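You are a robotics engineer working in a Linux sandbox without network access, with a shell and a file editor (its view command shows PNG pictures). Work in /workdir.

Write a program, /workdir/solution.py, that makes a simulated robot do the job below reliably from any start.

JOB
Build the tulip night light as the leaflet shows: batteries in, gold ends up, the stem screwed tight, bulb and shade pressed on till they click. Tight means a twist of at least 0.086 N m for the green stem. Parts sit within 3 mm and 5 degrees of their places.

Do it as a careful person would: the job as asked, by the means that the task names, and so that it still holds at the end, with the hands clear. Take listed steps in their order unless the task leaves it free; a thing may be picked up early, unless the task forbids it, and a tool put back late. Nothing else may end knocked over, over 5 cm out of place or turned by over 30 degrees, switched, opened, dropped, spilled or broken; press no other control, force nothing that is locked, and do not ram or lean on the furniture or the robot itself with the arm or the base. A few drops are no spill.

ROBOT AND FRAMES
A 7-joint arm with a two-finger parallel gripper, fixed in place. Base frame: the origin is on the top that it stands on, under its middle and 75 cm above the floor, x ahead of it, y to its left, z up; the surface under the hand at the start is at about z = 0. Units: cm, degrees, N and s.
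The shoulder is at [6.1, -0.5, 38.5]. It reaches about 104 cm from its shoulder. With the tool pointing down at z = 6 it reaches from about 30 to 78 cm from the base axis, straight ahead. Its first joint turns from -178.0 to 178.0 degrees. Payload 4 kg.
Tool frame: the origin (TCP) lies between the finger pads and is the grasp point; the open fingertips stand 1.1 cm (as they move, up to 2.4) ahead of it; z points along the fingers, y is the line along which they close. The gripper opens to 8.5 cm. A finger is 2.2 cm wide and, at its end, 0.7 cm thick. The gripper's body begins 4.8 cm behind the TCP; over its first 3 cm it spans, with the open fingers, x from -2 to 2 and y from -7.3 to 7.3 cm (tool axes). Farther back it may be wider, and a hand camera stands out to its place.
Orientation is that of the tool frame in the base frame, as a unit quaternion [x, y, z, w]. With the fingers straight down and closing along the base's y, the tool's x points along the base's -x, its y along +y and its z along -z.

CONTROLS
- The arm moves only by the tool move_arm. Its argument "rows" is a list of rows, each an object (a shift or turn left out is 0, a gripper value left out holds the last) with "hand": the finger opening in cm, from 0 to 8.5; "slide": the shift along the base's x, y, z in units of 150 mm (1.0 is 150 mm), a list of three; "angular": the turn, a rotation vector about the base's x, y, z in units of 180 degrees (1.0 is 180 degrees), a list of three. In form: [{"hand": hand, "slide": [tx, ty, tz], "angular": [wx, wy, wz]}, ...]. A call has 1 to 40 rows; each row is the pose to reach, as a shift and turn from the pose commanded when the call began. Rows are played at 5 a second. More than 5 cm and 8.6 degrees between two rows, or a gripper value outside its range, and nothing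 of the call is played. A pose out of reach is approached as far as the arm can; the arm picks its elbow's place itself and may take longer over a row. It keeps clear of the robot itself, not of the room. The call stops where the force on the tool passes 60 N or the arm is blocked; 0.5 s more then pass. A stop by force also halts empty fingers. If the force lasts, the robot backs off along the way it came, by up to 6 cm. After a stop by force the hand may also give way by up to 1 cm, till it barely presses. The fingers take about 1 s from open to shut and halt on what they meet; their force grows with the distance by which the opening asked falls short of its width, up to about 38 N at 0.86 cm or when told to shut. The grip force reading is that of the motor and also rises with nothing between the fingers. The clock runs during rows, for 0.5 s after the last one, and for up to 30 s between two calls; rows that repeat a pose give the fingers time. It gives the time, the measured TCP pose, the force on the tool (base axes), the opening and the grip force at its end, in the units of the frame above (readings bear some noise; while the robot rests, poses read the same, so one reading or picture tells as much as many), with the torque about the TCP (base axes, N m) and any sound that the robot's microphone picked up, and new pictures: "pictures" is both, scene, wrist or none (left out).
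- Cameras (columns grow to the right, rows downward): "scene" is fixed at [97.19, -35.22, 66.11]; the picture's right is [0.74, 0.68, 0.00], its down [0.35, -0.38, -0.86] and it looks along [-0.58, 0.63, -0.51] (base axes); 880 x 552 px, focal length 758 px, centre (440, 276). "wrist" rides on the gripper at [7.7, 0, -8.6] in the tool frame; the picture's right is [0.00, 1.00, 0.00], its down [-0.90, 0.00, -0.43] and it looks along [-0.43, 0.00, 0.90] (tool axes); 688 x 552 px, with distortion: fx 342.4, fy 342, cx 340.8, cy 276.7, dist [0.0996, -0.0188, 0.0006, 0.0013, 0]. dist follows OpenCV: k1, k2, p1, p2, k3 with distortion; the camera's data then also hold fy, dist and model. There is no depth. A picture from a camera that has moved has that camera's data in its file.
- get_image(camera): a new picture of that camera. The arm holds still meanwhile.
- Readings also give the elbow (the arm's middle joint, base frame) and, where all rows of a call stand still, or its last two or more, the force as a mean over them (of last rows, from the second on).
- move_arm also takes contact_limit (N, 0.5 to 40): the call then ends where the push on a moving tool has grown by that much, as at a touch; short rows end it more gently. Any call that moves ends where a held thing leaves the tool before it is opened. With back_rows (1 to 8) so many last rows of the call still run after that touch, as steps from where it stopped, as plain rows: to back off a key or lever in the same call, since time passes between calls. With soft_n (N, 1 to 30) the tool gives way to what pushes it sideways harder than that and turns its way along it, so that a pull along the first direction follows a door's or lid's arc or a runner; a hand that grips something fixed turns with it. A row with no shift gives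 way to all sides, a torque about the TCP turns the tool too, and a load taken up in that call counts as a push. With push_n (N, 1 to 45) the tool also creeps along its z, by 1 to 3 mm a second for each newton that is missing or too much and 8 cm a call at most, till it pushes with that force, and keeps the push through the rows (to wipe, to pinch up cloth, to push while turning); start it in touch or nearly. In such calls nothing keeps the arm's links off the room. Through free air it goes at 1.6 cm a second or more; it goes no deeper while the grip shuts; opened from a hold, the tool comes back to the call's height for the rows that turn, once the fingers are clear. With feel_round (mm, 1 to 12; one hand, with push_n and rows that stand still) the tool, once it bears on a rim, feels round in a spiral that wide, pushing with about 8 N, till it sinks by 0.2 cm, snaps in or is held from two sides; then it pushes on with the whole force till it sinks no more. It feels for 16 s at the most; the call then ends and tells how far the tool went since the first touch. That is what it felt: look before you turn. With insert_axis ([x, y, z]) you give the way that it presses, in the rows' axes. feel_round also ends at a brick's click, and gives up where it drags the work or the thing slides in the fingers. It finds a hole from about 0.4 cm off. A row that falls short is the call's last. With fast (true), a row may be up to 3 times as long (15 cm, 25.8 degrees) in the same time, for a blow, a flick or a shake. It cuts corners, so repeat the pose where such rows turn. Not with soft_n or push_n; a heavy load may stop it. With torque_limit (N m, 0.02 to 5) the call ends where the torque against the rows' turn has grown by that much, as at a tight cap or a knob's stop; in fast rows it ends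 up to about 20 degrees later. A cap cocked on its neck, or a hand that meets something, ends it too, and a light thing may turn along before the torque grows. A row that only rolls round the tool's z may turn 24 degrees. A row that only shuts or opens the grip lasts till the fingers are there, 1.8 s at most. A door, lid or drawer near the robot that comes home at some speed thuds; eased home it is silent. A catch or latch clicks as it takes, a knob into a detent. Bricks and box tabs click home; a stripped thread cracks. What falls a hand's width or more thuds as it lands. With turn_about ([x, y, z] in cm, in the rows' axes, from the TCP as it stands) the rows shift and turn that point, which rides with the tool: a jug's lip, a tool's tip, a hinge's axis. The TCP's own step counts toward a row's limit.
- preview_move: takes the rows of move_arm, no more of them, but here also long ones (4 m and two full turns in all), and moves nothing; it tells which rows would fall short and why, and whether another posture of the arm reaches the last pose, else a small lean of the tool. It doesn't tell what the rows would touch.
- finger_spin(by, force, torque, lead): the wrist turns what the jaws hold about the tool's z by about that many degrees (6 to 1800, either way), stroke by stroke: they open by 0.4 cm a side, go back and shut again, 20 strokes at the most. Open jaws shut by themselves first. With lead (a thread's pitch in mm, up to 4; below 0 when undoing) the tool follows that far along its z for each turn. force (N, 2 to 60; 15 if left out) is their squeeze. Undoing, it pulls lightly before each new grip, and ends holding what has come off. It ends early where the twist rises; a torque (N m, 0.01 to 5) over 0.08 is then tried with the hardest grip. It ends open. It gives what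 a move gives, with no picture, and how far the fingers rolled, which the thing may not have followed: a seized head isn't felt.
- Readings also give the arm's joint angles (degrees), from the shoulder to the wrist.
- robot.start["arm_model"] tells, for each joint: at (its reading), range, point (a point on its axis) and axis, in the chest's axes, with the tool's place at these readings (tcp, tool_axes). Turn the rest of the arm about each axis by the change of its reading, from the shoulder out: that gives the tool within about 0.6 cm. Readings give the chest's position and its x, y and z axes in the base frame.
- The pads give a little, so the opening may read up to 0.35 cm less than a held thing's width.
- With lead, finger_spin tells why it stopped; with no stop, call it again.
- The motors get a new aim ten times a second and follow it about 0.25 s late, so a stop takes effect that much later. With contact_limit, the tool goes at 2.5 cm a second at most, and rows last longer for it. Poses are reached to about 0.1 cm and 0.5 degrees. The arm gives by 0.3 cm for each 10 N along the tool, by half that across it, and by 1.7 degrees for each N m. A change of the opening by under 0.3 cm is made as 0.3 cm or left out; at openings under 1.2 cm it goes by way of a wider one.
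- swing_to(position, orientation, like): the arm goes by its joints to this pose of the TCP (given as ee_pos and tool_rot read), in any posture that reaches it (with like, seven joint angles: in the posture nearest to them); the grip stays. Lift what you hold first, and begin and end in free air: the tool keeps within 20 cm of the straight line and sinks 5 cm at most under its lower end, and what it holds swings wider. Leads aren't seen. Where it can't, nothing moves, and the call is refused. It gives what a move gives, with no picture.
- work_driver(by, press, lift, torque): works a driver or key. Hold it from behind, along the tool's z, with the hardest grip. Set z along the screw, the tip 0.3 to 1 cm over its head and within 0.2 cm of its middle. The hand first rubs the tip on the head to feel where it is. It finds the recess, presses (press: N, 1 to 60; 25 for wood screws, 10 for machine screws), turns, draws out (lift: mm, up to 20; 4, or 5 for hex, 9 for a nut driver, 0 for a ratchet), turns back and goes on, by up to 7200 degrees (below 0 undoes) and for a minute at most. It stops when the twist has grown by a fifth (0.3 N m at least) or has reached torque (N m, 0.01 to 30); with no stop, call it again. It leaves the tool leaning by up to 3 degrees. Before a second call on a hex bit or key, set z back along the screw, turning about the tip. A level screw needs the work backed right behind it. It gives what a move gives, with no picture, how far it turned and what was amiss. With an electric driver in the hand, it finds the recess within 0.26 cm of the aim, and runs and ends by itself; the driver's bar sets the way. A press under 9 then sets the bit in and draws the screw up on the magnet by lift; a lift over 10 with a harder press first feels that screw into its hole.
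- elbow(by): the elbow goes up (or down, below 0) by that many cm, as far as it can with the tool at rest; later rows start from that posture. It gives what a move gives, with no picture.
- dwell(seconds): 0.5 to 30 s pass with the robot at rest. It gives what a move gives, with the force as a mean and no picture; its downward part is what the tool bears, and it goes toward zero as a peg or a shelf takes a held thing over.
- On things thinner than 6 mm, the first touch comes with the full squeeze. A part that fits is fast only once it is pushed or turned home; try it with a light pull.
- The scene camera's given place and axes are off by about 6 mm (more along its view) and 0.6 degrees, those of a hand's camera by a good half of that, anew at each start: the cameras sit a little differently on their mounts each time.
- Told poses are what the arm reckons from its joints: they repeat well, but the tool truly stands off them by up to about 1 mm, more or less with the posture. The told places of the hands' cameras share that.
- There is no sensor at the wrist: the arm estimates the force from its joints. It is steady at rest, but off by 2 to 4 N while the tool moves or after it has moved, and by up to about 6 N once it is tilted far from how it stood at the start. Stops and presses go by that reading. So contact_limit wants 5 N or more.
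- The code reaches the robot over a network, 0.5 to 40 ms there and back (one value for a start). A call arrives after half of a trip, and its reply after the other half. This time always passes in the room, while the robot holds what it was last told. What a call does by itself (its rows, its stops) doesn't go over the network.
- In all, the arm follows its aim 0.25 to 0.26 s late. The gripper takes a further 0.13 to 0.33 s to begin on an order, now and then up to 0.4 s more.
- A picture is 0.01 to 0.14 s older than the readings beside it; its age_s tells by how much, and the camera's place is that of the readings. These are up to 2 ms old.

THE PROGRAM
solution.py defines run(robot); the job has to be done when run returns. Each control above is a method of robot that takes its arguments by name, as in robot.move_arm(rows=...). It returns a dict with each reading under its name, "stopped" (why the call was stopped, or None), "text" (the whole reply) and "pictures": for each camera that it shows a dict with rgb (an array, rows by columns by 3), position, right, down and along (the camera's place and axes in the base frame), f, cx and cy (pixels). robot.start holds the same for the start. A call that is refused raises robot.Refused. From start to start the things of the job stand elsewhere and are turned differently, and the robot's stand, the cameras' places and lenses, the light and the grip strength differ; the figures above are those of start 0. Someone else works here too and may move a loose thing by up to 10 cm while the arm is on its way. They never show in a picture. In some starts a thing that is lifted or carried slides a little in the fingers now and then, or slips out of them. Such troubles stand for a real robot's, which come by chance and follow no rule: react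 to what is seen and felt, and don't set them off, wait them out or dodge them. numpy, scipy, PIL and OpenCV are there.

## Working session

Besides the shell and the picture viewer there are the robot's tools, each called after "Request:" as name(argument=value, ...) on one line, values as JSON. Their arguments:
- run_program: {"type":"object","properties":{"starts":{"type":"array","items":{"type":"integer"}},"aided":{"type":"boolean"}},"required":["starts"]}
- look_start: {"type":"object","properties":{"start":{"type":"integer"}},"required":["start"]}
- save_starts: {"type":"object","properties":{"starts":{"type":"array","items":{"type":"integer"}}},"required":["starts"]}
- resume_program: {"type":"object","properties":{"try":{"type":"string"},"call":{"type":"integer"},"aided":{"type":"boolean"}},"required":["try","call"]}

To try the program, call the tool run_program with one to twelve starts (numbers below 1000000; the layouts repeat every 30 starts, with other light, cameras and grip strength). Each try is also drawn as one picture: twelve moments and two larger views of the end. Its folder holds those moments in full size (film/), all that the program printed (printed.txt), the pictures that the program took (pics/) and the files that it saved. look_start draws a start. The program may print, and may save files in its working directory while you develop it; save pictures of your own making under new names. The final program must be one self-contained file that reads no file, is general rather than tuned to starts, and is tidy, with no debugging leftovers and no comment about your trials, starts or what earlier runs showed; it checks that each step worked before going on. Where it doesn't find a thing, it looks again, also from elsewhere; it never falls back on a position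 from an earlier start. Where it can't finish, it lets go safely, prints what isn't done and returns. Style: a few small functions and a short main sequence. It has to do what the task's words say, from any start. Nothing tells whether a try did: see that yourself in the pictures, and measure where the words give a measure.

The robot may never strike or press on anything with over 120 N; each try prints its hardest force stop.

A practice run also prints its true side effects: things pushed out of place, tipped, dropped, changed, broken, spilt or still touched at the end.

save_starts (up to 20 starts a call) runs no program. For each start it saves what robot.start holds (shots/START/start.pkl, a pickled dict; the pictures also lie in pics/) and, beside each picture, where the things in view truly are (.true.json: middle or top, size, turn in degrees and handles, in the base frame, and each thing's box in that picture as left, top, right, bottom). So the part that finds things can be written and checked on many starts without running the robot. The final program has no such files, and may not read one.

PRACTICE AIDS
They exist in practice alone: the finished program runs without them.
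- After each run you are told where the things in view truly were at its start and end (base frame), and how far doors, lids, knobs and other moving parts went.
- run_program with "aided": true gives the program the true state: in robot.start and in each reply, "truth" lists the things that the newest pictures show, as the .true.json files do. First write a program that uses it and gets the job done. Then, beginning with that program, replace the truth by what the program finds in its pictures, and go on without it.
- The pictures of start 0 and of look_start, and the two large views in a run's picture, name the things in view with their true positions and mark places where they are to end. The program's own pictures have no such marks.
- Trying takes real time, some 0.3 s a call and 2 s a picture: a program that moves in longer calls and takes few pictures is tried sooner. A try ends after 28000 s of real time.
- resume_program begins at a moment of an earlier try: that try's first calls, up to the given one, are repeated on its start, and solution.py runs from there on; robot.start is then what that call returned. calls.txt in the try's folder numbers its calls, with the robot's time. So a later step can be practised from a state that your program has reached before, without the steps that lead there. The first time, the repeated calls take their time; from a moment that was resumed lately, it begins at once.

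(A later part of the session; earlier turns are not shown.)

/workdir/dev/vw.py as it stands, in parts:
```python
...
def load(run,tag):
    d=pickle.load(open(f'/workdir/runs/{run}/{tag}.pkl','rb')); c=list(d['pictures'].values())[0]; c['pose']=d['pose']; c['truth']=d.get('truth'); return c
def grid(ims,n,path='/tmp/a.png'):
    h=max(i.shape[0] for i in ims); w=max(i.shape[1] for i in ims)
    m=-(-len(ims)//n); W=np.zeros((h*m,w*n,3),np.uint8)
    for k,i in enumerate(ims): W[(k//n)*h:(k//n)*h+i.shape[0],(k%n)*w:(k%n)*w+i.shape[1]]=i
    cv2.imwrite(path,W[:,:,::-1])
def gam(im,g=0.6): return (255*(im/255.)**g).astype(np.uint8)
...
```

```bash
cd /workdir && cat src/20_arm.py src/30_vision.py
```

```text
# ---------------------------------------------------------------- the arm

DOWN = turn(X, 180)  # fingers down, camera on the side away from the robot


class Arm:
    """The robot's controls in terms of absolute tool poses."""

    def __init__(self, robot):
        self.robot, self.state = robot, robot.start
        self.aim = self.tool
        self.opening = 8.5
        model = robot.start["arm_model"]
        joints = np.add(model["point"], robot.start["chest position"])
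        self.shoulder = np.array([joints[0, 0], joints[0, 1], joints[1, 2]])
        self.upper, self.lower = norm(joints[3] - joints[1]), norm(joints[5] - joints[3])
        self.hand = norm(np.subtract(model["tcp"], model["point"][5]))
        self.span = (26.0, self.upper + self.lower - 1.0)

    @property
    def tool(self):
        return pose(self.state["ee_pos"], Rotation.from_quat(self.state["tool_rot"]).as_matrix())

    @property
    def width(self):
        return self.state["gripper_width"]

    def call(self, control, **arguments):
        try:
            self.state = getattr(self.robot, control)(**arguments)
        except self.robot.Refused as refusal:
            raise Trouble(f"{control} was refused: {refusal}") from None
        off = inverse(self.aim) @ self.tool
        if self.state["stopped"] or norm(off[:3, 3]) > 0.25 or norm(turn_vector(off)) > 1.5:
            self.aim = self.tool
        return self.state

    def rows(self, path):
        return [{"slide": list((tool[:3, 3] - self.aim[:3, 3]) / 15),
                 "angular": list(turn_vector(tool @ inverse(self.aim)) / 180)} for tool in path]

    def follow(self, path, opening=None, **options):
        """Run along a list of poses; False if the arm stopped on the way."""
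        path = list(path) + [path[-1]]
        for first in range(0, len(path), 40):
            rows = self.rows(path[first:first + 40])
            if opening is not None:
                self.opening = rows[0]["hand"] = opening
            self.aim = path[first:first + 40][-1]
            if self.call("move_arm", rows=rows, **options)["stopped"]:
                return False
        return norm(self.tool[:3, 3] - path[-1][:3, 3]) < 0.5

    def line(self, goal, step=3.0, **options):
        return self.follow(straight(self.aim, goal, step), **options)

    def grip(self, opening):
        self.opening = opening
        self.call("move_arm", rows=[{"hand": opening}, {}])

    def can_follow(self, path):
        sparse = path[len(path) - 1::-(len(path) // 40 + 1)][::-1]
        try:
            return "would fall short" not in self.robot.preview_move(rows=self.rows(sparse))["text"]
        except self.robot.Refused:
            return False

    def swing(self, goal, swivel=0.0):
        """Go to a pose by the joints, ending with the elbow up."""
        bearing, upper, elbow, wrist = self.posture(goal)
        like = [bearing, upper, swivel, elbow, 0.0, wrist, -self.unfold(goal)[5]]
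        self.aim = goal
        self.call("swing_to", position=list(goal[:3, 3]), like=[float(angle) for angle in like],
                  orientation=list(Rotation.from_matrix(goal[:3, :3]).as_quat()))

    def wrist(self, tool):
        return tool[:3, 3] - self.hand * tool[:3, 2] - self.shoulder

    def posture(self, tool):
        """The arm's bearing, the upper arm's lean and the bends of elbow and wrist, with the elbow up."""
        wrist = self.wrist(tool)
        span = np.clip(norm(wrist), *self.span)
        inner = [math.degrees(math.acos((a * a + span * span - b * b) / (2 * a * span)))
                 for a, b in ((self.upper, self.lower), (self.lower, self.upper))]
        bearing, lean = heading(wrist), angle_between(wrist, Z)
        forearm = (turn(Z, bearing) @ turn(Y, lean + inner[1]))[:3, 2]
        return bearing, lean - inner[0], sum(inner), angle_between(forearm, tool[:3, 2])

    def unfold(self, tool):
        """A pose as bearing, radius, height, two leans and roll; blending these never winds the wrist up."""
        offset = tool[:3, 3] - self.shoulder
        local = turn(Z, -heading(offset)) @ tool
        lean = turn_onto(-Z, local[:3, 2])
        roll = turn_vector(inverse(lean @ DOWN) @ local)[2]
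        return np.array([heading(offset), norm(offset[:2]), tool[2, 3], *turn_vector(lean)[:2], roll])

    def fold(self, numbers):
        bearing, radius, height, lean_x, lean_y, roll = numbers
        return (shift(*self.shoulder[:2], height) @ turn(Z, bearing) @ shift(radius, 0, 0)
                @ turn([lean_x, lean_y, 0]) @ DOWN @ turn(Z, roll))

    def within_reach(self, tool):
        """The pose, drawn in or pushed out level as far as the arm's reach needs."""
        wrist = self.wrist(tool)
        low, high = (math.sqrt(max(span ** 2 - wrist[2] ** 2, 1)) for span in self.span)
        radius = norm(wrist[:2])
        return shift(*wrist[:2] * (np.clip(radius, low, high) / radius - 1), 0) @ tool

    def strain(self, tool):
        """How awkward a pose is for the arm: 0 is easy, infinite is out of reach."""
        span = norm(self.wrist(tool))
        if not self.span[0] <= span <= self.span[1]:
            return math.inf
        roll, bend = abs(self.unfold(tool)[5]), self.posture(tool)[3]
        if roll > 150 or bend > 110:
            return math.inf
        return (roll / 110) ** 4 + (bend / 100) ** 6 + ramp(span, self.span[1] - 2, self.span[1])

    def arc(self, start, goal):
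        a, b = self.unfold(start), self.unfold(goal)
        corners = [self.within_reach(self.fold(numbers)) for numbers in np.linspace(a, b, 25)]
        steps = np.cumsum([0] + [rows_between(p, q, 4.0) for p, q in zip(corners, corners[1:])])
        shares = np.interp(np.linspace(0, steps[-1], math.ceil(steps[-1]) + 1)[1:], steps, np.linspace(0, 1, 25))
        return [self.within_reach(self.fold(a + (b - a) * share)) for share in shares]

    def route(self, start, goal, height):
        """Up to a travelling height, over, and down to the goal."""
        raised = [shift(0, 0, max(0, height - tool[2, 3])) @ tool for tool in (start, goal)]
        legs = [start, *raised, goal]
        return [tool for a, b in zip(legs, legs[1:]) for tool in self.arc(a, b)] + [goal]


def rows_between(a, b, step):
    return max(norm(b[:3, 3] - a[:3, 3]) / step, norm(turn_vector(b @ inverse(a))) / 7.5)


def straight(start, goal, step):
    count = max(1, math.ceil(rows_between(start, goal, step)))
    offset, rotation = goal[:3, 3] - start[:3, 3], turn_vector(goal @ inverse(start))
    return [pose(start[:3, 3] + offset * share, (turn(rotation, share) @ start)[:3, :3])
            for share in np.linspace(0, 1, count + 1)[1:]]


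# ---------------------------------------------------------------- pictures

# Hue and half its range, then the ranges of saturation and brightness, in white-balanced log colour ratios.
COLOURS = {
    "blue": (-126, 22, (0.4, 9), (0.03, 9)), "gold": (68, 16, (0.6, 9), (0.05, 9)),
    "green": (124, 24, (0.35, 9), (0.03, 9)), "purple": (-62, 28, (0.25, 9), (0.05, 9)),
    "brown": (35, 15, (0.3, 0.9), (0.04, 0.7)), "yellow": (83, 20, (0.14, 0.55), (0.25, 9)),
    "wood": (61, 9, (0.35, 0.8), (0.2, 9)), "mat": (48, 28, (0.1, 0.32), (0.15, 0.8)),
    "cream": (0, 999, (-9, 0.16), (0.5, 9)), "white": (0, 999, (-9, 0.16), (0.4, 9)),
    "black": (0, 999, (-9, 9), (-9, 0.35)),
}


class Camera:
    """What is learnt about a camera in the run: its colour cast and how it sits off its told place."""

    def __init__(self):
        self.white, self.mount = None, np.eye(4)


class View:
    """A picture with its camera; for the wrist camera also the hand's pose and opening."""

    def __init__(self, picture, camera, tool=None, width=None):
        self.camera, self.tool, self.width = camera, tool, width
        self.told = pose(picture["position"], np.column_stack([picture[k] for k in ("right", "down", "along")]))
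        self.focal = np.array([picture["f"], picture.get("fy", picture["f"])])
        self.centre = np.array([picture["cx"], picture["cy"]])
        self.distortion = np.array(picture.get("dist", np.zeros(5)), float)
        raw = picture["rgb"].astype(np.float32)
        sample = raw[::4, ::4].reshape(-1, 3)
        white = np.median(sample[sample.sum(1) >= np.percentile(sample.sum(1), 65)], axis=0)
        if camera.white is None:
            camera.white = white / white.mean()
        self.rgb = (raw + 2) / (camera.white * white.mean()).astype(np.float32)
        self.size = np.array(raw.shape[1::-1])
        self.matches = {}

    @property
    def pose(self):
        return self.told @ self.camera.mount

    def project(self, points):
        camera = self.pose
        local = (points - camera[:3, 3]) @ camera[:3, :3]
        depth = np.maximum(local[..., 2], 0.5)
        x, y = local[..., 0] / depth, local[..., 1] / depth
        k1, k2, p1, p2, _ = self.distortion
        r2 = np.minimum(x * x + y * y, 4)
        gain = 1 + k1 * r2 + k2 * r2 * r2 + 2 * np.clip(p1 * y + p2 * x, -0.01, 0.01)
        return np.stack([x * gain + p2 * r2, y * gain + p1 * r2], -1) * self.focal + self.centre

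    def on_level(self, pixels, height):
        """Where the rays of these pixels meet a level plane."""
        flat = cv2.undistortPoints(((pixels - self.centre) / self.focal)[:, None], np.eye(3), self.distortion)[:, 0]
        rays = np.c_[flat, np.ones(len(flat))] @ self.pose[:3, :3].T
        return self.pose[:3, 3] + rays * (height - self.pose[2, 3]) / np.minimum(rays[:, 2:], -1e-3)

    def match(self, colour):
        """How well each pixel has a colour, from 0 to 1."""
        if colour not in self.matches:
            self.matches[colour] = self.holes() if colour == "hole" else self.coloured(*COLOURS[colour])
        return self.matches[colour]

    def coloured(self, hue, spread, saturation, brightness):
        smooth = cv2.GaussianBlur(self.rgb, (0, 0), 0.7)
        red, green, blue = cv2.split(np.log(smooth))
        strength, shade = cv2.cartToPolar(red - green, green - blue, angleInDegrees=True)
        light = (smooth[..., 0] + smooth[..., 1] + smooth[..., 2]) / 3
        match = ramp(np.abs((shade - hue + 180) % 360 - 180), 1.25 * spread, 0.75 * spread)
        for value, (low, high) in ((strength, saturation), (light, brightness)):
            match *= ramp(value, low - 0.15 * abs(low), low + 0.15 * abs(low)) * ramp(value, 1.15 * high, 0.85 * high)
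        return match

    def holes(self):
        """Dark spots within bright surroundings."""
        light = cv2.GaussianBlur(self.rgb[..., 1], (0, 0), 0.7)
        size = 2 * int(1.4 * self.focal[0] / max(self.pose[2, 3] - POT_TOP, 10)) + 1
        around = cv2.morphologyEx(light, cv2.MORPH_CLOSE, np.ones((size, size), np.uint8))
        return ramp(light / around, 0.85, 0.6) * ramp(around, 0.5, 0.7)


def sample(image, pixels, outside=0.0):
    """The image's values at an array of sub-pixel places."""
    flat = pixels.reshape(-1, 2).astype(np.float32)
    grid = np.resize(flat, (len(flat) // 1024 + 1, min(1024, len(flat) + 1), 2))
    values = cv2.remap(image, grid, None, cv2.INTER_LINEAR, borderValue=outside)
    return values.reshape(-1, *image.shape[2:])[:len(flat)].reshape(*pixels.shape[:-1], *image.shape[2:])


def paint(image, pixels, value):
    hull = cv2.convexHull(np.clip(pixels, -4000, 4000).astype(np.float32))
    cv2.fillConvexPoly(image, np.round(hull * 16).astype(np.int32), value, shift=4)


def find_mat(views, shoulder):
    """The mat's pose: y points from the robot's side to the wall, x along the mat."""
    cell = 0.5
    xs, ys = np.arange(-30, 130, cell), np.arange(-80, 80, cell)
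    ground = np.stack([*np.meshgrid(xs, ys), np.full((len(ys), len(xs)), MAT[2])], -1)
    votes = []
    for view in views:
        free = 1 - view.match("black") * (1 - view.match("mat"))
        votes.append(sample(view.match("mat") - 0.5 * free, view.project(ground)))
    evidence = np.mean(votes, axis=0).astype(np.float32)
    offsets = np.stack([*np.meshgrid(*[np.arange(-40, 40.1, cell)] * 2)], -1)

    def best_at(angle):
        outside = (np.abs(offsets @ turn(Z, angle)[:2, :2]) - MAT[:2]).max(-1)
        kernel = np.where(outside < -4, 0.2, np.clip(-outside / cell * 2, -1, 1)) * (outside < 4)
        scores = cv2.filter2D(evidence, -1, (2 * kernel / np.abs(kernel).sum()).astype(np.float32),
                              borderType=cv2.BORDER_CONSTANT)
        _, score, _, (column, row) = cv2.minMaxLoc(scores)
        return score, angle, xs[column], ys[row]

    coarse = max(best_at(angle) for angle in range(0, 180, 4))[1]
    score, angle, x, y = max(best_at(coarse + step) for step in np.arange(-3, 3.1, 0.5))
    mat = shift(x, y, 0) @ turn(Z, angle)
    if moved(inverse(mat), shoulder)[1] > 0:
        mat = mat @ turn(Z, 180)
    return mat, score
```

```bash
cd /workdir && cat dev/lib0.py dev/vw.py dev/t_mat.py; cat shots/0/*.true.json | head -c 5000
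```

```text
import numpy as np, pickle, os, math, time
from scipy.spatial.transform import Rotation as Rot
np.set_printoptions(precision=2, suppress=True, linewidth=160)
def unit(v):
    v=np.asarray(v,float); return v/np.linalg.norm(v)
def frame(z,xhint):
    z=unit(z); x=np.asarray(xhint,float); x=unit(x-z*(x@z)); return np.column_stack([x,np.cross(z,x),z])
def down(yaw):
    a=math.radians(yaw); return frame([0,0,-1],[math.cos(a),math.sin(a),0])
CAM_P=np.array([7.7,0,-8.6]); CAM_R=np.array([[0,1,0],[-.902,0,-.4316],[-.4316,0,.902]]).T
class Arm:
    def __init__(s,robot):
        s.r=robot; s.last=robot.start; s.n=0; s.log=[]
    @property
    def p(s): return np.array(s.last['ee_pos'],float)
    @property
    def R(s): return Rot.from_quat(s.last['tool_rot']).as_matrix()
    def call(s,name,show=False,**k):
        s.last=getattr(s.r,name)(**k)
        if show: print(name,{a:b for a,b in k.items() if a!='rows'},'->',s.brief())
        return s.last
    def brief(s):
        L=s.last
        extra=[l for l in L['text'].split('\n') if not l.startswith(('time','ee_pos','tool_rot','contact_force:','moment:','gripper_','joint','elbow','chest','pictures'))]
        return 't%.1f p%s F%s M%s w%.2f g%.1f %s'%(L['time'],s.p,L['contact_force'],L['moment'],L['gripper_width'],L['gripper_force'],' | '.join(extra))
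    def go(s,p=None,R=None,hand=None,step=3.0,turn=7.0,hold=1,show=False,**k):
        dp=np.zeros(3) if p is None else np.asarray(p,float)-s.p
        dw=np.zeros(3) if R is None else Rot.from_matrix(R@s.R.T).as_rotvec(degrees=True)
        n=max(1,math.ceil(max(np.linalg.norm(dp)/step,np.linalg.norm(dw)/turn)))
        if n+hold>40:
            s.go(s.p+dp/2,Rot.from_rotvec(dw/2,degrees=True).as_matrix()@s.R,hand,step,turn,0,show,**k)
            return s.go(p,R,hand,step,turn,hold,show,**k)
        rows=[dict(slide=list(dp*min(i+1,n)/n/15),angular=list(dw*min(i+1,n)/n/180)) for i in range(n+hold)]
        if hand is not None:
            for r in rows: r['hand']=hand
        return s.call('move_arm',show,rows=rows,**k)
    def grip(s,w,show=False):
        return s.call('move_arm',show,rows=[dict(hand=w)]*3)
    def swing(s,p,R,show=False,**k):
        return s.call('swing_to',show,position=[float(v) for v in p],orientation=[float(v) for v in Rot.from_matrix(R).as_quat()],**k)
    def snap(s,tag,cam='wrist'):
        r=s.r.get_image(camera=cam)
        d=dict(r); d['pose']=(s.p,s.R)
        pickle.dump(d,open('%s.pkl'%tag,'wb'))
        return r
    def view(s,target,dist,yaw,pitch=0):
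        "camera at azimuth yaw from the target; tool pitched"
        R=down(yaw)@Rot.from_euler('y',pitch,degrees=True).as_matrix()
        along=R@CAM_R[:,2]
        return np.asarray(target,float)-along*dist-R@CAM_P,R
def things(r):
    T={}
    t=r['truth']
    if isinstance(t,dict): t=t.get('things',t)
    for x in t:
        n=x['name'].split()[-1]
        if n=='battery' and n in T: n='battery2'
        T[n]=x
    return T
class Kin:
    def __init__(s,start):
        m=start['arm_model']; c=np.array(start['chest position'])
        s.at=np.array(m['at']); s.lim=np.array(m['range']); s.pt=np.array(m['point'])+c; s.ax=np.array(m['axis'],float)
        s.ax/=np.linalg.norm(s.ax,axis=1)[:,None]
        s.tcp=np.array(m['tcp'])+c; s.R0=Rot.from_quat(start['tool_rot']).as_matrix()
    def fk(s,q):
        Rs=Rot.from_rotvec(s.ax*(np.asarray(q)-s.at)[:,None],degrees=True).as_matrix()
        R=np.eye(3); t=np.zeros(3); P=[];W=[]
        for i in range(7):
            P.append(R@s.pt[i]+t); W.append(R@s.ax[i])
            t=t+R@(s.pt[i]-Rs[i]@s.pt[i]); R=R@Rs[i]
        return R@s.tcp+t,R@s.R0,np.array(P),np.array(W)
    def ik(s,p,R,q3=0):
        w=np.asarray(p)-31*R[:,2]; az=math.degrees(math.atan2(w[1],w[0]-6))
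        best=None
        yaw=math.degrees(math.atan2(R[1,1],R[0,1]))+90
        for q5,q6 in ((0,60),(0,-40),(60,60),(-60,60)):
            q=np.array([az,40,q3,70,q5,q6,(yaw-az+180)%360-180],float)
            for it in range(40):
                a,B,P,W=s.fk(q)
                e=np.r_[p-a,Rot.from_matrix(R@B.T).as_rotvec()*30]
                if np.abs(e).max()<.01: break
                J=np.vstack([np.cross(W,a-P).T,W.T*30]); J[:,2]=0
                d=np.degrees(J.T@np.linalg.solve(J@J.T+np.eye(6)*1,e))
                q+=d*min(1,25/np.abs(d).max()); q=(q+180)%360-180
            if np.abs(e).max()<.05 and (q>s.lim[:,0]).all() and (q<s.lim[:,1]).all(): return q
        return None
import pickle,sys,numpy as np,cv2
def load(run,tag):
    d=pickle.load(open(f'/workdir/runs/{run}/{tag}.pkl','rb')); c=list(d['pictures'].values())[0]; c['pose']=d['pose']; c['truth']=d.get('truth'); return c
def grid(ims,n,path='/tmp/a.png'):
    h=max(i.shape[0] for i in ims); w=max(i.shape[1] for i in ims)
    m=-(-len(ims)//n); W=np.zeros((h*m,w*n,3),np.uint8)
    for k,i in enumerate(ims): W[(k//n)*h:(k//n)*h+i.shape[0],(k%n)*w:(k%n)*w+i.shape[1]]=i
    cv2.imwrite(path,W[:,:,::-1])
def gam(im,g=0.6): return (255*(im/255.)**g).astype(np.uint8)
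def proj(c,P):
    R=np.array([c['right'],c['down'],c['along']]); q=(np.asarray(P,float)-c['position'])@R.T
    x=q[...,0]/q[...,2]; y=q[...,1]/q[...,2]
    if c.get('dist') is not None:
        k1,k2,p1,p2,k3=c['dist']; r=x*x+y*y; s=1+k1*r+k2*r*r
        x,y=x*s+2*p1*x*y+p2*(r+2*x*x),y*s+p1*(r+2*y*y)+2*p2*x*y
    return np.stack([c['f']*x+c['cx'],c.get('fy',c['f'])*y+c['cy']],-1)
import sys,os,json,pickle,time,glob
exec(''.join(open(f).read() for f in sorted(glob.glob('/workdir/src/[123]*.py'))))
M={}
for s in sorted(map(int,os.listdir('shots'))):
    for x in json.load(open(f'shots/{s}/pics/000_scene.true.json'))['things']:
        if x['name'].endswith('mat'): M[s%30]=x
for s in sorted(map(int,os.listdir('shots'))):
    d=pickle.load(open(f'shots/{s}/start.pkl','rb'))
    t=time.time(); v=View(d['pictures']['scene'],Camera()); mat,sc=find_mat([v],np.array([6,0,38.]))
    m=M.get(s%30)
    print(s,'%.2f'%sc, ((mat[:2,3]-m['centre'][:2]).round(1),round(heading(mat[:,0])-m['yaw'],1)) if m else ('abs',mat[:2,3],round(heading(mat[:,0]))),end=' | ')
print(time.time()-t)cat: 'shots/0/*.true.json': No such file or directory
```

View /workdir/start0/pics/000_scene.png

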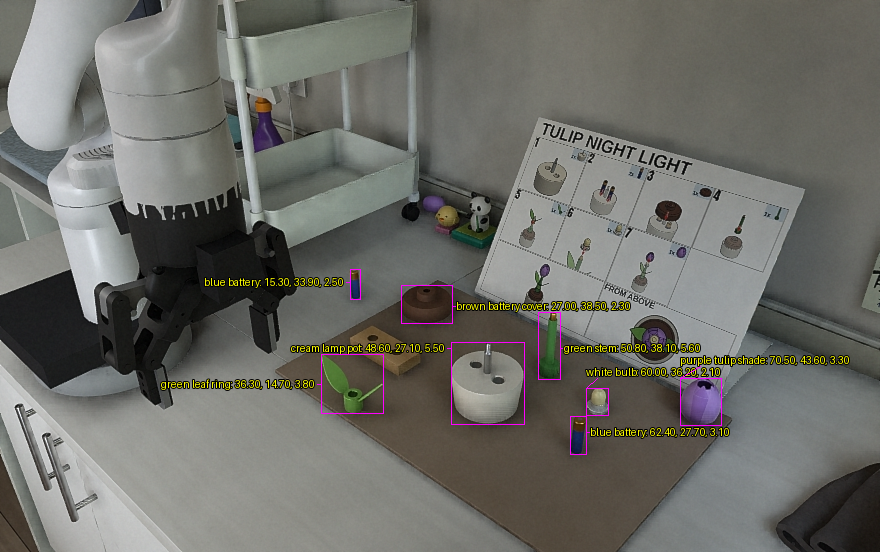

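View /workdir/start0/pics/000_wrist.png

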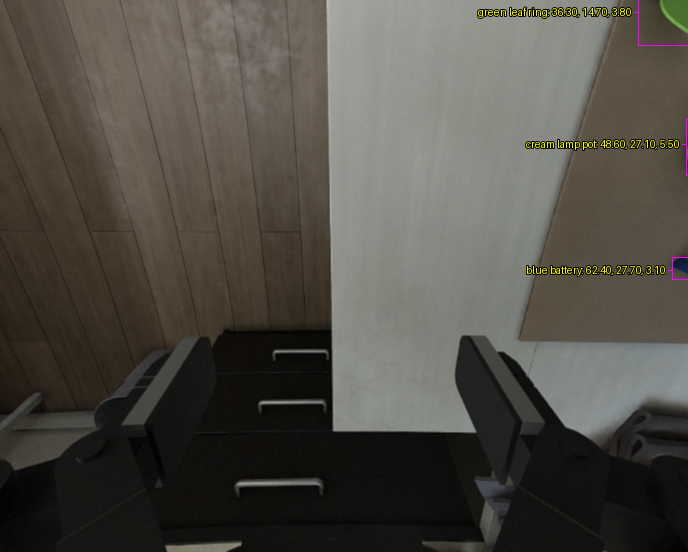

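```bash
cd /workdir && cat shots/3/pics/000_scene.true.json | python3 -c "
import json,sys
d=json.load(sys.stdin)
print(d.keys())
for x in d['things']: print(x)
"; python3 - <<'E'
import json,os,numpy as np,collections
L=collections.defaultdict(dict)
for s in sorted(map(int,os.listdir('shots'))):
    for f in ('scene','wrist'):
        p=f'shots/{s}/pics/000_{f}.true.json'
        if not os.path.exists(p): continue
        for x in json.load(open(p))['things']:
            L[s%30][(x['name'],tuple(np.round(x['centre'])))]=x
for s in range(30):
    print(s,' '.join('%s(%.0f,%.0f%s)'%(k[0].split()[-1][:4],x['centre'][0],x['centre'][1],(' t%.0f'%x['tilt'] if x.get('tilt',0)>1 else '')+(' y%.0f'%x['yaw'] if 'mat' in k[0] else '')) for k,x in sorted(L[s].items())))
E
```

```text
dict_keys(['time_s', 'things'])
{'name': 'cream lamp pot', 'centre': [29.9, 40.6, 5.5], 'size': [8.9, 9.3, 9.7], 'yaw': 76.0, 'tilt': 0, 'foot_top_z': [0.6, 10.3], 'box': [444, 235, 504, 300]}
{'name': 'blue battery', 'centre': [41.4, 32.5, 3.1], 'size': [1.4, 1.4, 5.0], 'yaw': -55.0, 'tilt': 0, 'foot_top_z': [0.6, 5.6], 'box': [461, 321, 472, 351]}
{'name': 'blue battery', 'centre': [41.4, 35.7, 3.1], 'size': [1.4, 1.4, 5.0], 'yaw': 92.0, 'tilt': 0, 'foot_top_z': [0.6, 5.6], 'box': [480, 314, 491, 343]}
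{'name': 'brown battery cover', 'centre': [36.6, 16.1, 2.3], 'size': [8.0, 8.0, 3.4], 'yaw': 138.0, 'tilt': 0, 'foot_top_z': [0.6, 4.0], 'box': [320, 337, 378, 389]}
{'name': 'green leaf ring', 'centre': [69.2, 30.2, 3.8], 'size': [10.6, 2.6, 6.4], 'yaw': -170.0, 'tilt': 0, 'foot_top_z': [0.6, 7.0], 'box': [542, 448, 611, 516]}
{'name': 'green stem', 'centre': [51.9, 28.6, 5.6], 'size': [2.8, 2.8, 10.0], 'yaw': 95.0, 'tilt': 0, 'foot_top_z': [0.6, 10.6], 'box': [470, 359, 492, 418]}
{'name': 'white bulb', 'centre': [56.8, 19.4, 2.1], 'size': [2.8, 2.8, 3.0], 'yaw': -14.0, 'tilt': 0, 'foot_top_z': [0.6, 3.6], 'box': [428, 448, 450, 476]}
{'name': 'purple tulip shade', 'centre': [46.9, 0.5, 2.3], 'size': [4.7, 4.5, 5.3], 'yaw': 114.0, 'tilt': 109, 'foot_top_z': [-0.9, 5.5], 'box': [240, 436, 289, 483]}
{'name': 'battery stand', 'centre': [31.0, 25.5, 1.5], 'size': [10.0, 4.4, 1.8], 'yaw': 0.0, 'tilt': 0, 'foot_top_z': [0.6, 2.4], 'box': [364, 287, 419, 346]}
{'name': 'brown work mat', 'centre': [48.0, 29.5, 0.3], 'size': [52.0, 34.0, 0.6], 'yaw': 0.0, 'tilt': 0, 'foot_top_z': [0.0, 0.6], 'box': [290, 257, 697, 552]}
0 batt(15,34) batt(62,28) cove(27,38) pot(49,27) ring(36,15) stem(51,38) shad(70,44) bulb(60,36)
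1 batt(50,-4) batt(54,1) cove(42,12) pot(46,-23) ring(73,-35) stem(53,-33) shad(38,-18) bulb(65,-14)
2 stan(33,25) batt(45,38) batt(50,25) cove(26,40) mat(50,29 y0) pot(63,30) ring(39,16) stem(42,27) shad(52,14) bulb(74,40)
3 stan(31,26) batt(41,32) batt(41,36) cove(37,16) mat(48,30 y0) pot(30,41) trol(-8,44) ring(69,30) stem(52,29) stan(16,63) leaf(44,58) tuli(5,67 t35) shad(47,0 t109) pand(16,64) cast(2,26) cast(2,61) whee(2,25) whee(2,61) bulb(57,19) chic(10,62)
4 stan(39,-10) batt(49,-18) batt(69,-20) cove(43,-1) mat(55,-18 y-39) pot(51,-30) trol(33,29) ring(59,-11) stem(86,-39) stan(64,26) leaf(83,-2) tuli(58,37 t35) shad(71,-36) pand(64,26) cast(26,10) cast(51,35) whee(51,35) bulb(48,-12) chic(58,30)
5 stan(34,-1) batt(49,-19) batt(63,-6) cove(43,5) mat(49,-10 y-45) pot(32,-12) ring(46,-12) stem(41,-22) leaf(70,11) shad(67,-21) bulb(57,-11)
6 stan(41,-6) batt(46,10) batt(49,-28) cove(50,3) mat(56,-15 y-46) pot(57,-25) ring(58,-4) stem(62,-42) leaf(74,9) shad(79,-23) bulb(53,-13)
7 stan(46,-12) batt(36,-11) batt(40,-20) cove(53,1) pot(68,-15) ring(55,-31) stem(63,-25) shad(71,-34) bulb(55,-21)
8 stan(47,-11) batt(50,-25) batt(52,-32) cove(53,-2) mat(62,-20 y-45) pot(60,-22) trol(33,29) ring(66,-12) stem(65,-46) shad(87,-46 t109) pand(64,26) cast(26,10) cast(51,35) whee(26,10) bulb(60,-36) chic(58,30)
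9 stan(36,-0) batt(57,-5) batt(61,2) cove(49,-7) mat(51,-10 y-45) pot(29,-7) trol(22,40) ring(68,-12) stem(40,4) leaf(74,9) shad(78,-26) pand(53,37) bulb(50,-30)
10 stan(46,-12) batt(46,-6) batt(47,-27) cove(51,0) mat(61,-22 y-44) pot(56,-35) ring(63,-14) stem(65,-40) shad(78,-30) bulb(60,-25)
11 stan(31,26) batt(39,40) batt(52,15) cove(27,17) mat(48,30 y0) pot(48,28) ring(67,40) stem(78,39) shad(71,25) draw(62,12) bulb(61,14)
12 stan(38,-5) batt(44,-28) batt(49,-24) cove(60,-3) mat(53,-14 y-43) pot(40,-20) trol(26,36) ring(69,-34) stem(53,-22) stan(56,33) shad(66,-22) pand(57,34) cast(19,17) whee(19,17) bulb(59,-17) chic(51,37)
13 stan(36,-0) batt(29,11) batt(37,17 t90) cove(48,4) mat(51,-10 y-45) pot(52,-13) ring(59,-33) stem(68,-15) leaf(72,9) shad(80,-27) draw(49,-32) pand(53,37) bulb(64,-20)
14 stan(40,-4) batt(30,3) batt(37,-14) cove(51,5) cove(51,6) mat(55,-13 y-45) pot(60,-16) ring(46,-19) stem(38,-10) shad(91,-28 t90) draw(52,-35) bulb(71,-30)
15 stan(41,26) batt(39,46) batt(50,36) cove(42,18) mat(58,30 y0) pot(59,15) ring(57,30) stem(79,36) shad(77,27) bulb(62,44)
16 stan(47,-11) batt(36,1) batt(76,-14) cove(42,-19) mat(62,-20 y-45) pot(60,-8) trol(33,29) ring(88,-26) stem(60,-28) stan(64,26) leaf(83,-2) shad(49,-48 t90) pand(64,26) cast(26,10) whee(26,10) bulb(64,-23) chic(58,30)
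17 stan(47,-11) batt(53,-33) batt(63,-30) cove(49,3) mat(62,-20 y-45) pot(63,-16) ring(54,-24) stem(58,-33) shad(52,-48 t180) bulb(77,-27)
18 batt(44,30) batt(55,27) cove(38,39) pot(62,12) ring(77,18) stem(62,25) shad(69,37) bulb(84,22)
19 stan(44,-7) batt(32,-6) batt(35,-13) cove(50,-22) mat(58,-17 y-45) pot(55,-40 t6) ring(69,-35) stem(54,-8) shad(60,-27) bulb(74,-22)
20 stan(21,26) batt(12,40) batt(38,16) cove(27,40) mat(38,30 y0) pot(43,30) ring(59,34) stem(42,17) leaf(40,58) shad(60,16) bulb(70,32)
21 stan(22,25) batt(43,27) batt(50,24) cove(34,18) mat(38,29 y-1) pot(31,38) trol(-18,44) ring(47,14) stem(48,35) stan(6,63) leaf(40,58) shad(60,24) pand(6,64) cast(-8,26) whee(-8,25) bulb(41,41)
22 batt(52,-24) batt(62,-6) cove(51,-3) pot(56,-16) ring(72,-22) stem(45,-18) shad(46,-27) bulb(66,-27)
23 stan(35,-2) batt(36,10) batt(53,8) cove(40,16 t8) pot(55,-4) trol(22,40) ring(43,-18) stem(76,-21) stan(53,37) leaf(74,8) shad(60,-23) pand(53,37) cast(41,46) whee(40,45) bulb(71,-13) chic(48,40)
24 batt(25,45) batt(38,15) cove(51,32) pot(50,11 t7) ring(70,22) stem(41,24) shad(81,40) bulb(65,36)
25 stan(34,1) batt(40,-10) batt(60,-14) cove(39,11) mat(48,-9 y-48) pot(57,-4) trol(26,36) ring(52,-22) stem(48,0) stan(56,33) leaf(81,1) tuli(51,44 t35) shad(70,-41 t109) draw(52,-35) pand(57,34) cast(19,17) cast(44,42) whee(44,42) bulb(72,-14) chic(51,37)
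26 stan(46,-11) batt(40,-7) batt(51,-22) cove(48,2) pot(62,-14) trol(29,33) ring(57,-34) stem(90,-37 t86) stan(60,30) leaf(80,2) shad(79,-21) pand(60,30) cast(48,38) whee(48,38) bulb(67,-40) bulb(68,-40) chic(55,33)
27 stan(39,-5) batt(32,-11) batt(36,-17) cove(44,4) mat(53,-14 y-46) pot(44,-28) ring(61,-22) stem(65,-31) leaf(75,8) shad(63,-39) pand(57,34) bulb(72,-24)
28 stan(28,25) batt(36,39) batt(45,32) cove(24,39) mat(44,28 y-1) pot(55,31) ring(80,35) stem(60,19) shad(50,12) bulb(68,25)
29 stan(36,-0) batt(29,-5) batt(51,-16) cove(32,12 t5) pot(45,-22) trol(22,40) ring(71,-14) stem(84,-24 t96) stan(53,37) leaf(72,9) shad(33,-14) pand(53,37) cast(41,46) whee(40,45) bulb(63,0) chic(48,40)
```

```bash
cd /workdir && cat dev/e4.py; cat dev/e5.py; ls runs/010_start27 runs/008_start27 runs/005_start0 runs/006_start0
```

```text
def run(robot):
    A=Arm(robot); K=Kin(robot.start)
    def T(): return things(robot.preview_move(rows=[dict(slide=[0,0,0])]))
    def tell(n): x=T()[n]; print('   TRUE',n,x['centre'],x['yaw'],x['tilt'],x['foot_top_z'])
    def az(c): return math.degrees(math.atan2(c[1],c[0]-6))
    def over(c,z,yaw,hand=None):
        if A.p[2]<z: A.go([A.p[0],A.p[1],z])
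        A.go([c[0],c[1],max(z,A.p[2])],down(yaw),step=4.5,turn=8,hand=hand,hold=0)
    def pick(n,h,w,wg,yaw=None,up=20):
        x=T()[n]; c=x['centre']; yaw=az(c) if yaw is None else yaw
        over(c,up,yaw,w)
        x=T()[n]; c=x['centre']; z=x['foot_top_z'][0]+h
        A.go([c[0],c[1],z+3],down(yaw)); A.go([c[0],c[1],z],down(yaw),step=1.5)
        A.grip(wg,show=True)
    p=np.array([50,-10,30.]); R=down(-10)
    A.swing(p,R,like=list(K.ik(p,R)))
    t=T(); print(t.keys()); pot=t['pot']; P=np.array(pot['centre']); P[2]=pot['foot_top_z'][0]
    fold=lambda y:(y-az(P)+90)%180-90+az(P)
    y=fold(pot['yaw']); e=np.array([math.cos(math.radians(y)),math.sin(math.radians(y)),0]); Z=np.array([0,0,1.])
    for n,s in (('battery',1),('battery2',-1)):
        pick(n,6.0,3.5,0.5)
        over(P+s*2.2*e,19,y); A.go(P+s*2.2*e+Z*11.5,down(y)); A.go(P+s*2.2*e+Z*11.5,down(y),show=True); A.snap(n+'_over')
        A.go(P+s*2.2*e+Z*7.2,down(y),step=.5,contact_limit=6,show=True); tell(n)
        A.grip(2.6,show=True); tell(n)
    y=az(P)
    pick('cover',4.85,5,2.0)
    over(P,19,y); A.go(P+Z*15,down(y));A.go(P+Z*15,down(y),show=True); A.snap('cover_over')
    A.go(P+Z*9.4,down(y),step=.5,contact_limit=6,show=True); tell('cover')
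    A.grip(5,show=True); tell('cover')
    pick('stem',7.5,3.5,0)
    over(P,22,y); A.go(P+Z*17.7,down(y));A.go(P+Z*17.7,down(y),show=True); A.snap('stem_over')
    A.go(P+Z*15.5,down(y),step=.3,contact_limit=5,show=True); tell('stem')
    A.grip(2.5,show=True); tell('stem'); A.snap('stem_on')
    for i in range(8):
        A.call('finger_spin',True,by=360,force=15,torque=.11); tell('stem'); tell('pot'); print(A.last['joint angles'])
        if 'rose' in A.last['text'] or 'twist' in A.last['text']: break
    A.go(P+Z*26); A.snap('stem_done')
def run(robot):
    A=Arm(robot); K=Kin(pickle.load(open('/workdir/shots/27/start.pkl','rb')))
    def T(): return things(robot.preview_move(rows=[dict(slide=[0,0,0])]))
    def tell(n): x=T().get(n); print('   TRUE',n,x and (x['centre'],x['yaw'],x['tilt'],x['foot_top_z']))
    def az(c): return math.degrees(math.atan2(c[1],c[0]-6))
    def over(c,z,yaw,hand=None):
        if A.p[2]<z: A.go([A.p[0],A.p[1],z])
        A.go([c[0],c[1],max(z,A.p[2])],down(yaw),step=4.5,turn=8,hand=hand,hold=0)
    def pick(n,h,w,wg,yaw=None,up=28):
        x=T()[n]; c=x['centre']; yaw=az(c) if yaw is None else yaw
        over(c,up,yaw,w)
        A.go([c[0],c[1],x['foot_top_z'][0]+h+3],down(yaw))
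        x=T()[n]; c=x['centre']; z=x['foot_top_z'][0]+h
        A.go([c[0],c[1],z+3],down(yaw)); A.go([c[0],c[1],z],down(yaw),step=1.5)
        A.grip(wg,show=True)
    P=np.array([43.8,-27.8,.6]); Z=np.array([0,0,1.]); y=az(P)
    A.go(P+Z*22); A.go(P+Z*16.2,down(y+80),hand=2.5)
    for tq in (.13,.16,.2):
        A.call('finger_spin',True,by=360,force=15,torque=tq,lead=1); tell('stem'); tell('pot'); print(A.last['joint angles'])
    A.go(P+Z*26); A.go(P+Z*26,down(y))
    pick('ring',3.5,4.5,1.4,yaw=69-180+0*90)
    over(P,28,y); A.go(P+Z*22.6,down(y));A.go(P+Z*22.6,down(y),show=True); A.snap('ring_over')
    A.go(P+Z*13.6,down(y),step=.5,contact_limit=6,show=True); tell('ring')
    A.grip(4.5); tell('ring'); A.go(P+Z*28); A.snap('ring_done')
    pick('bulb',3.0,4,0)
    over(P,28,y); A.go(P+Z*22.2,down(y));A.go(P+Z*22.2,down(y),show=True); A.snap('bulb_over')
    A.go(P+Z*20,down(y),step=.3,contact_limit=5,show=True); tell('bulb')
    for f in (8,14,20,26):
        A.call('move_arm',True,rows=[{}]*8,push_n=f); tell('bulb')
    A.grip(4); tell('bulb'); A.go(P+Z*28); A.snap('bulb_done')
    pick('shade',3.2,7,0)
    over(P,28,y); A.go(P+Z*24.2,down(y));A.go(P+Z*24.2,down(y),show=True); A.snap('shade_over')
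    A.go(P+Z*20,down(y),step=.3,contact_limit=5,show=True); tell('shade')
    for f in (8,14,20,26):
        A.call('move_arm',True,rows=[{}]*8,push_n=f); tell('shade')
    A.grip(7); tell('shade'); A.go(P+Z*32); A.snap('shade_done')
runs/005_start0:
a0.pkl
battery2.pkl
bulb.pkl
calls.txt
cover.pkl
film
film.png
leaflet.pkl
pics
pot.pkl
printed.txt
ring.pkl
solution.py
stem.pkl

runs/006_start0:
battery2_held.pkl
battery2_pre.pkl
bulb_held.pkl
bulb_pre.pkl
calls.txt
cover_held.pkl
cover_pre.pkl
film
film.png
hand_back.pkl
hand_back_shut.pkl
hand_side.pkl
pics
printed.txt
ring_held.pkl
ring_pre.pkl
solution.py
stem_held.pkl
stem_pre.pkl
w14.pkl

runs/008_start27:
battery2_over.pkl
battery_over.pkl
calls.txt
cover_over.pkl
film
film.png
pics
printed.txt
solution.py
stem_done.pkl
stem_on.pkl
stem_over.pkl

runs/010_start27:
bulb_done.pkl
bulb_over.pkl
calls.txt
film
film.png
log.txt
pics
printed.txt
ring_done.pkl
ring_over.pkl
sc.pkl
shade_done.pkl
shade_over.pkl
solution.py
```

```bash
cd /workdir && python3 - <<'E'
import sys; sys.path.insert(0,'dev')
from vw import *
ims=[gam(load(r,t)['rgb']) for r,t in [('005_start0','pot'),('006_start0','battery2_pre'),('008_start27','battery2_over'),('008_start27','cover_over'),('008_start27','stem_over'),('010_start27','ring_over')]]
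grid(ims,3,'/tmp/a.png')
ims=[gam(load(r,t)['rgb']) for r,t in [('010_start27','bulb_over'),('010_start27','shade_over'),('010_start27','shade_done'),('006_start0','ring_pre'),('006_start0','bulb_pre'),('006_start0','stem_pre')]]
grid(ims,3,'/tmp/b.png')
E
```

```text
(no output)
```

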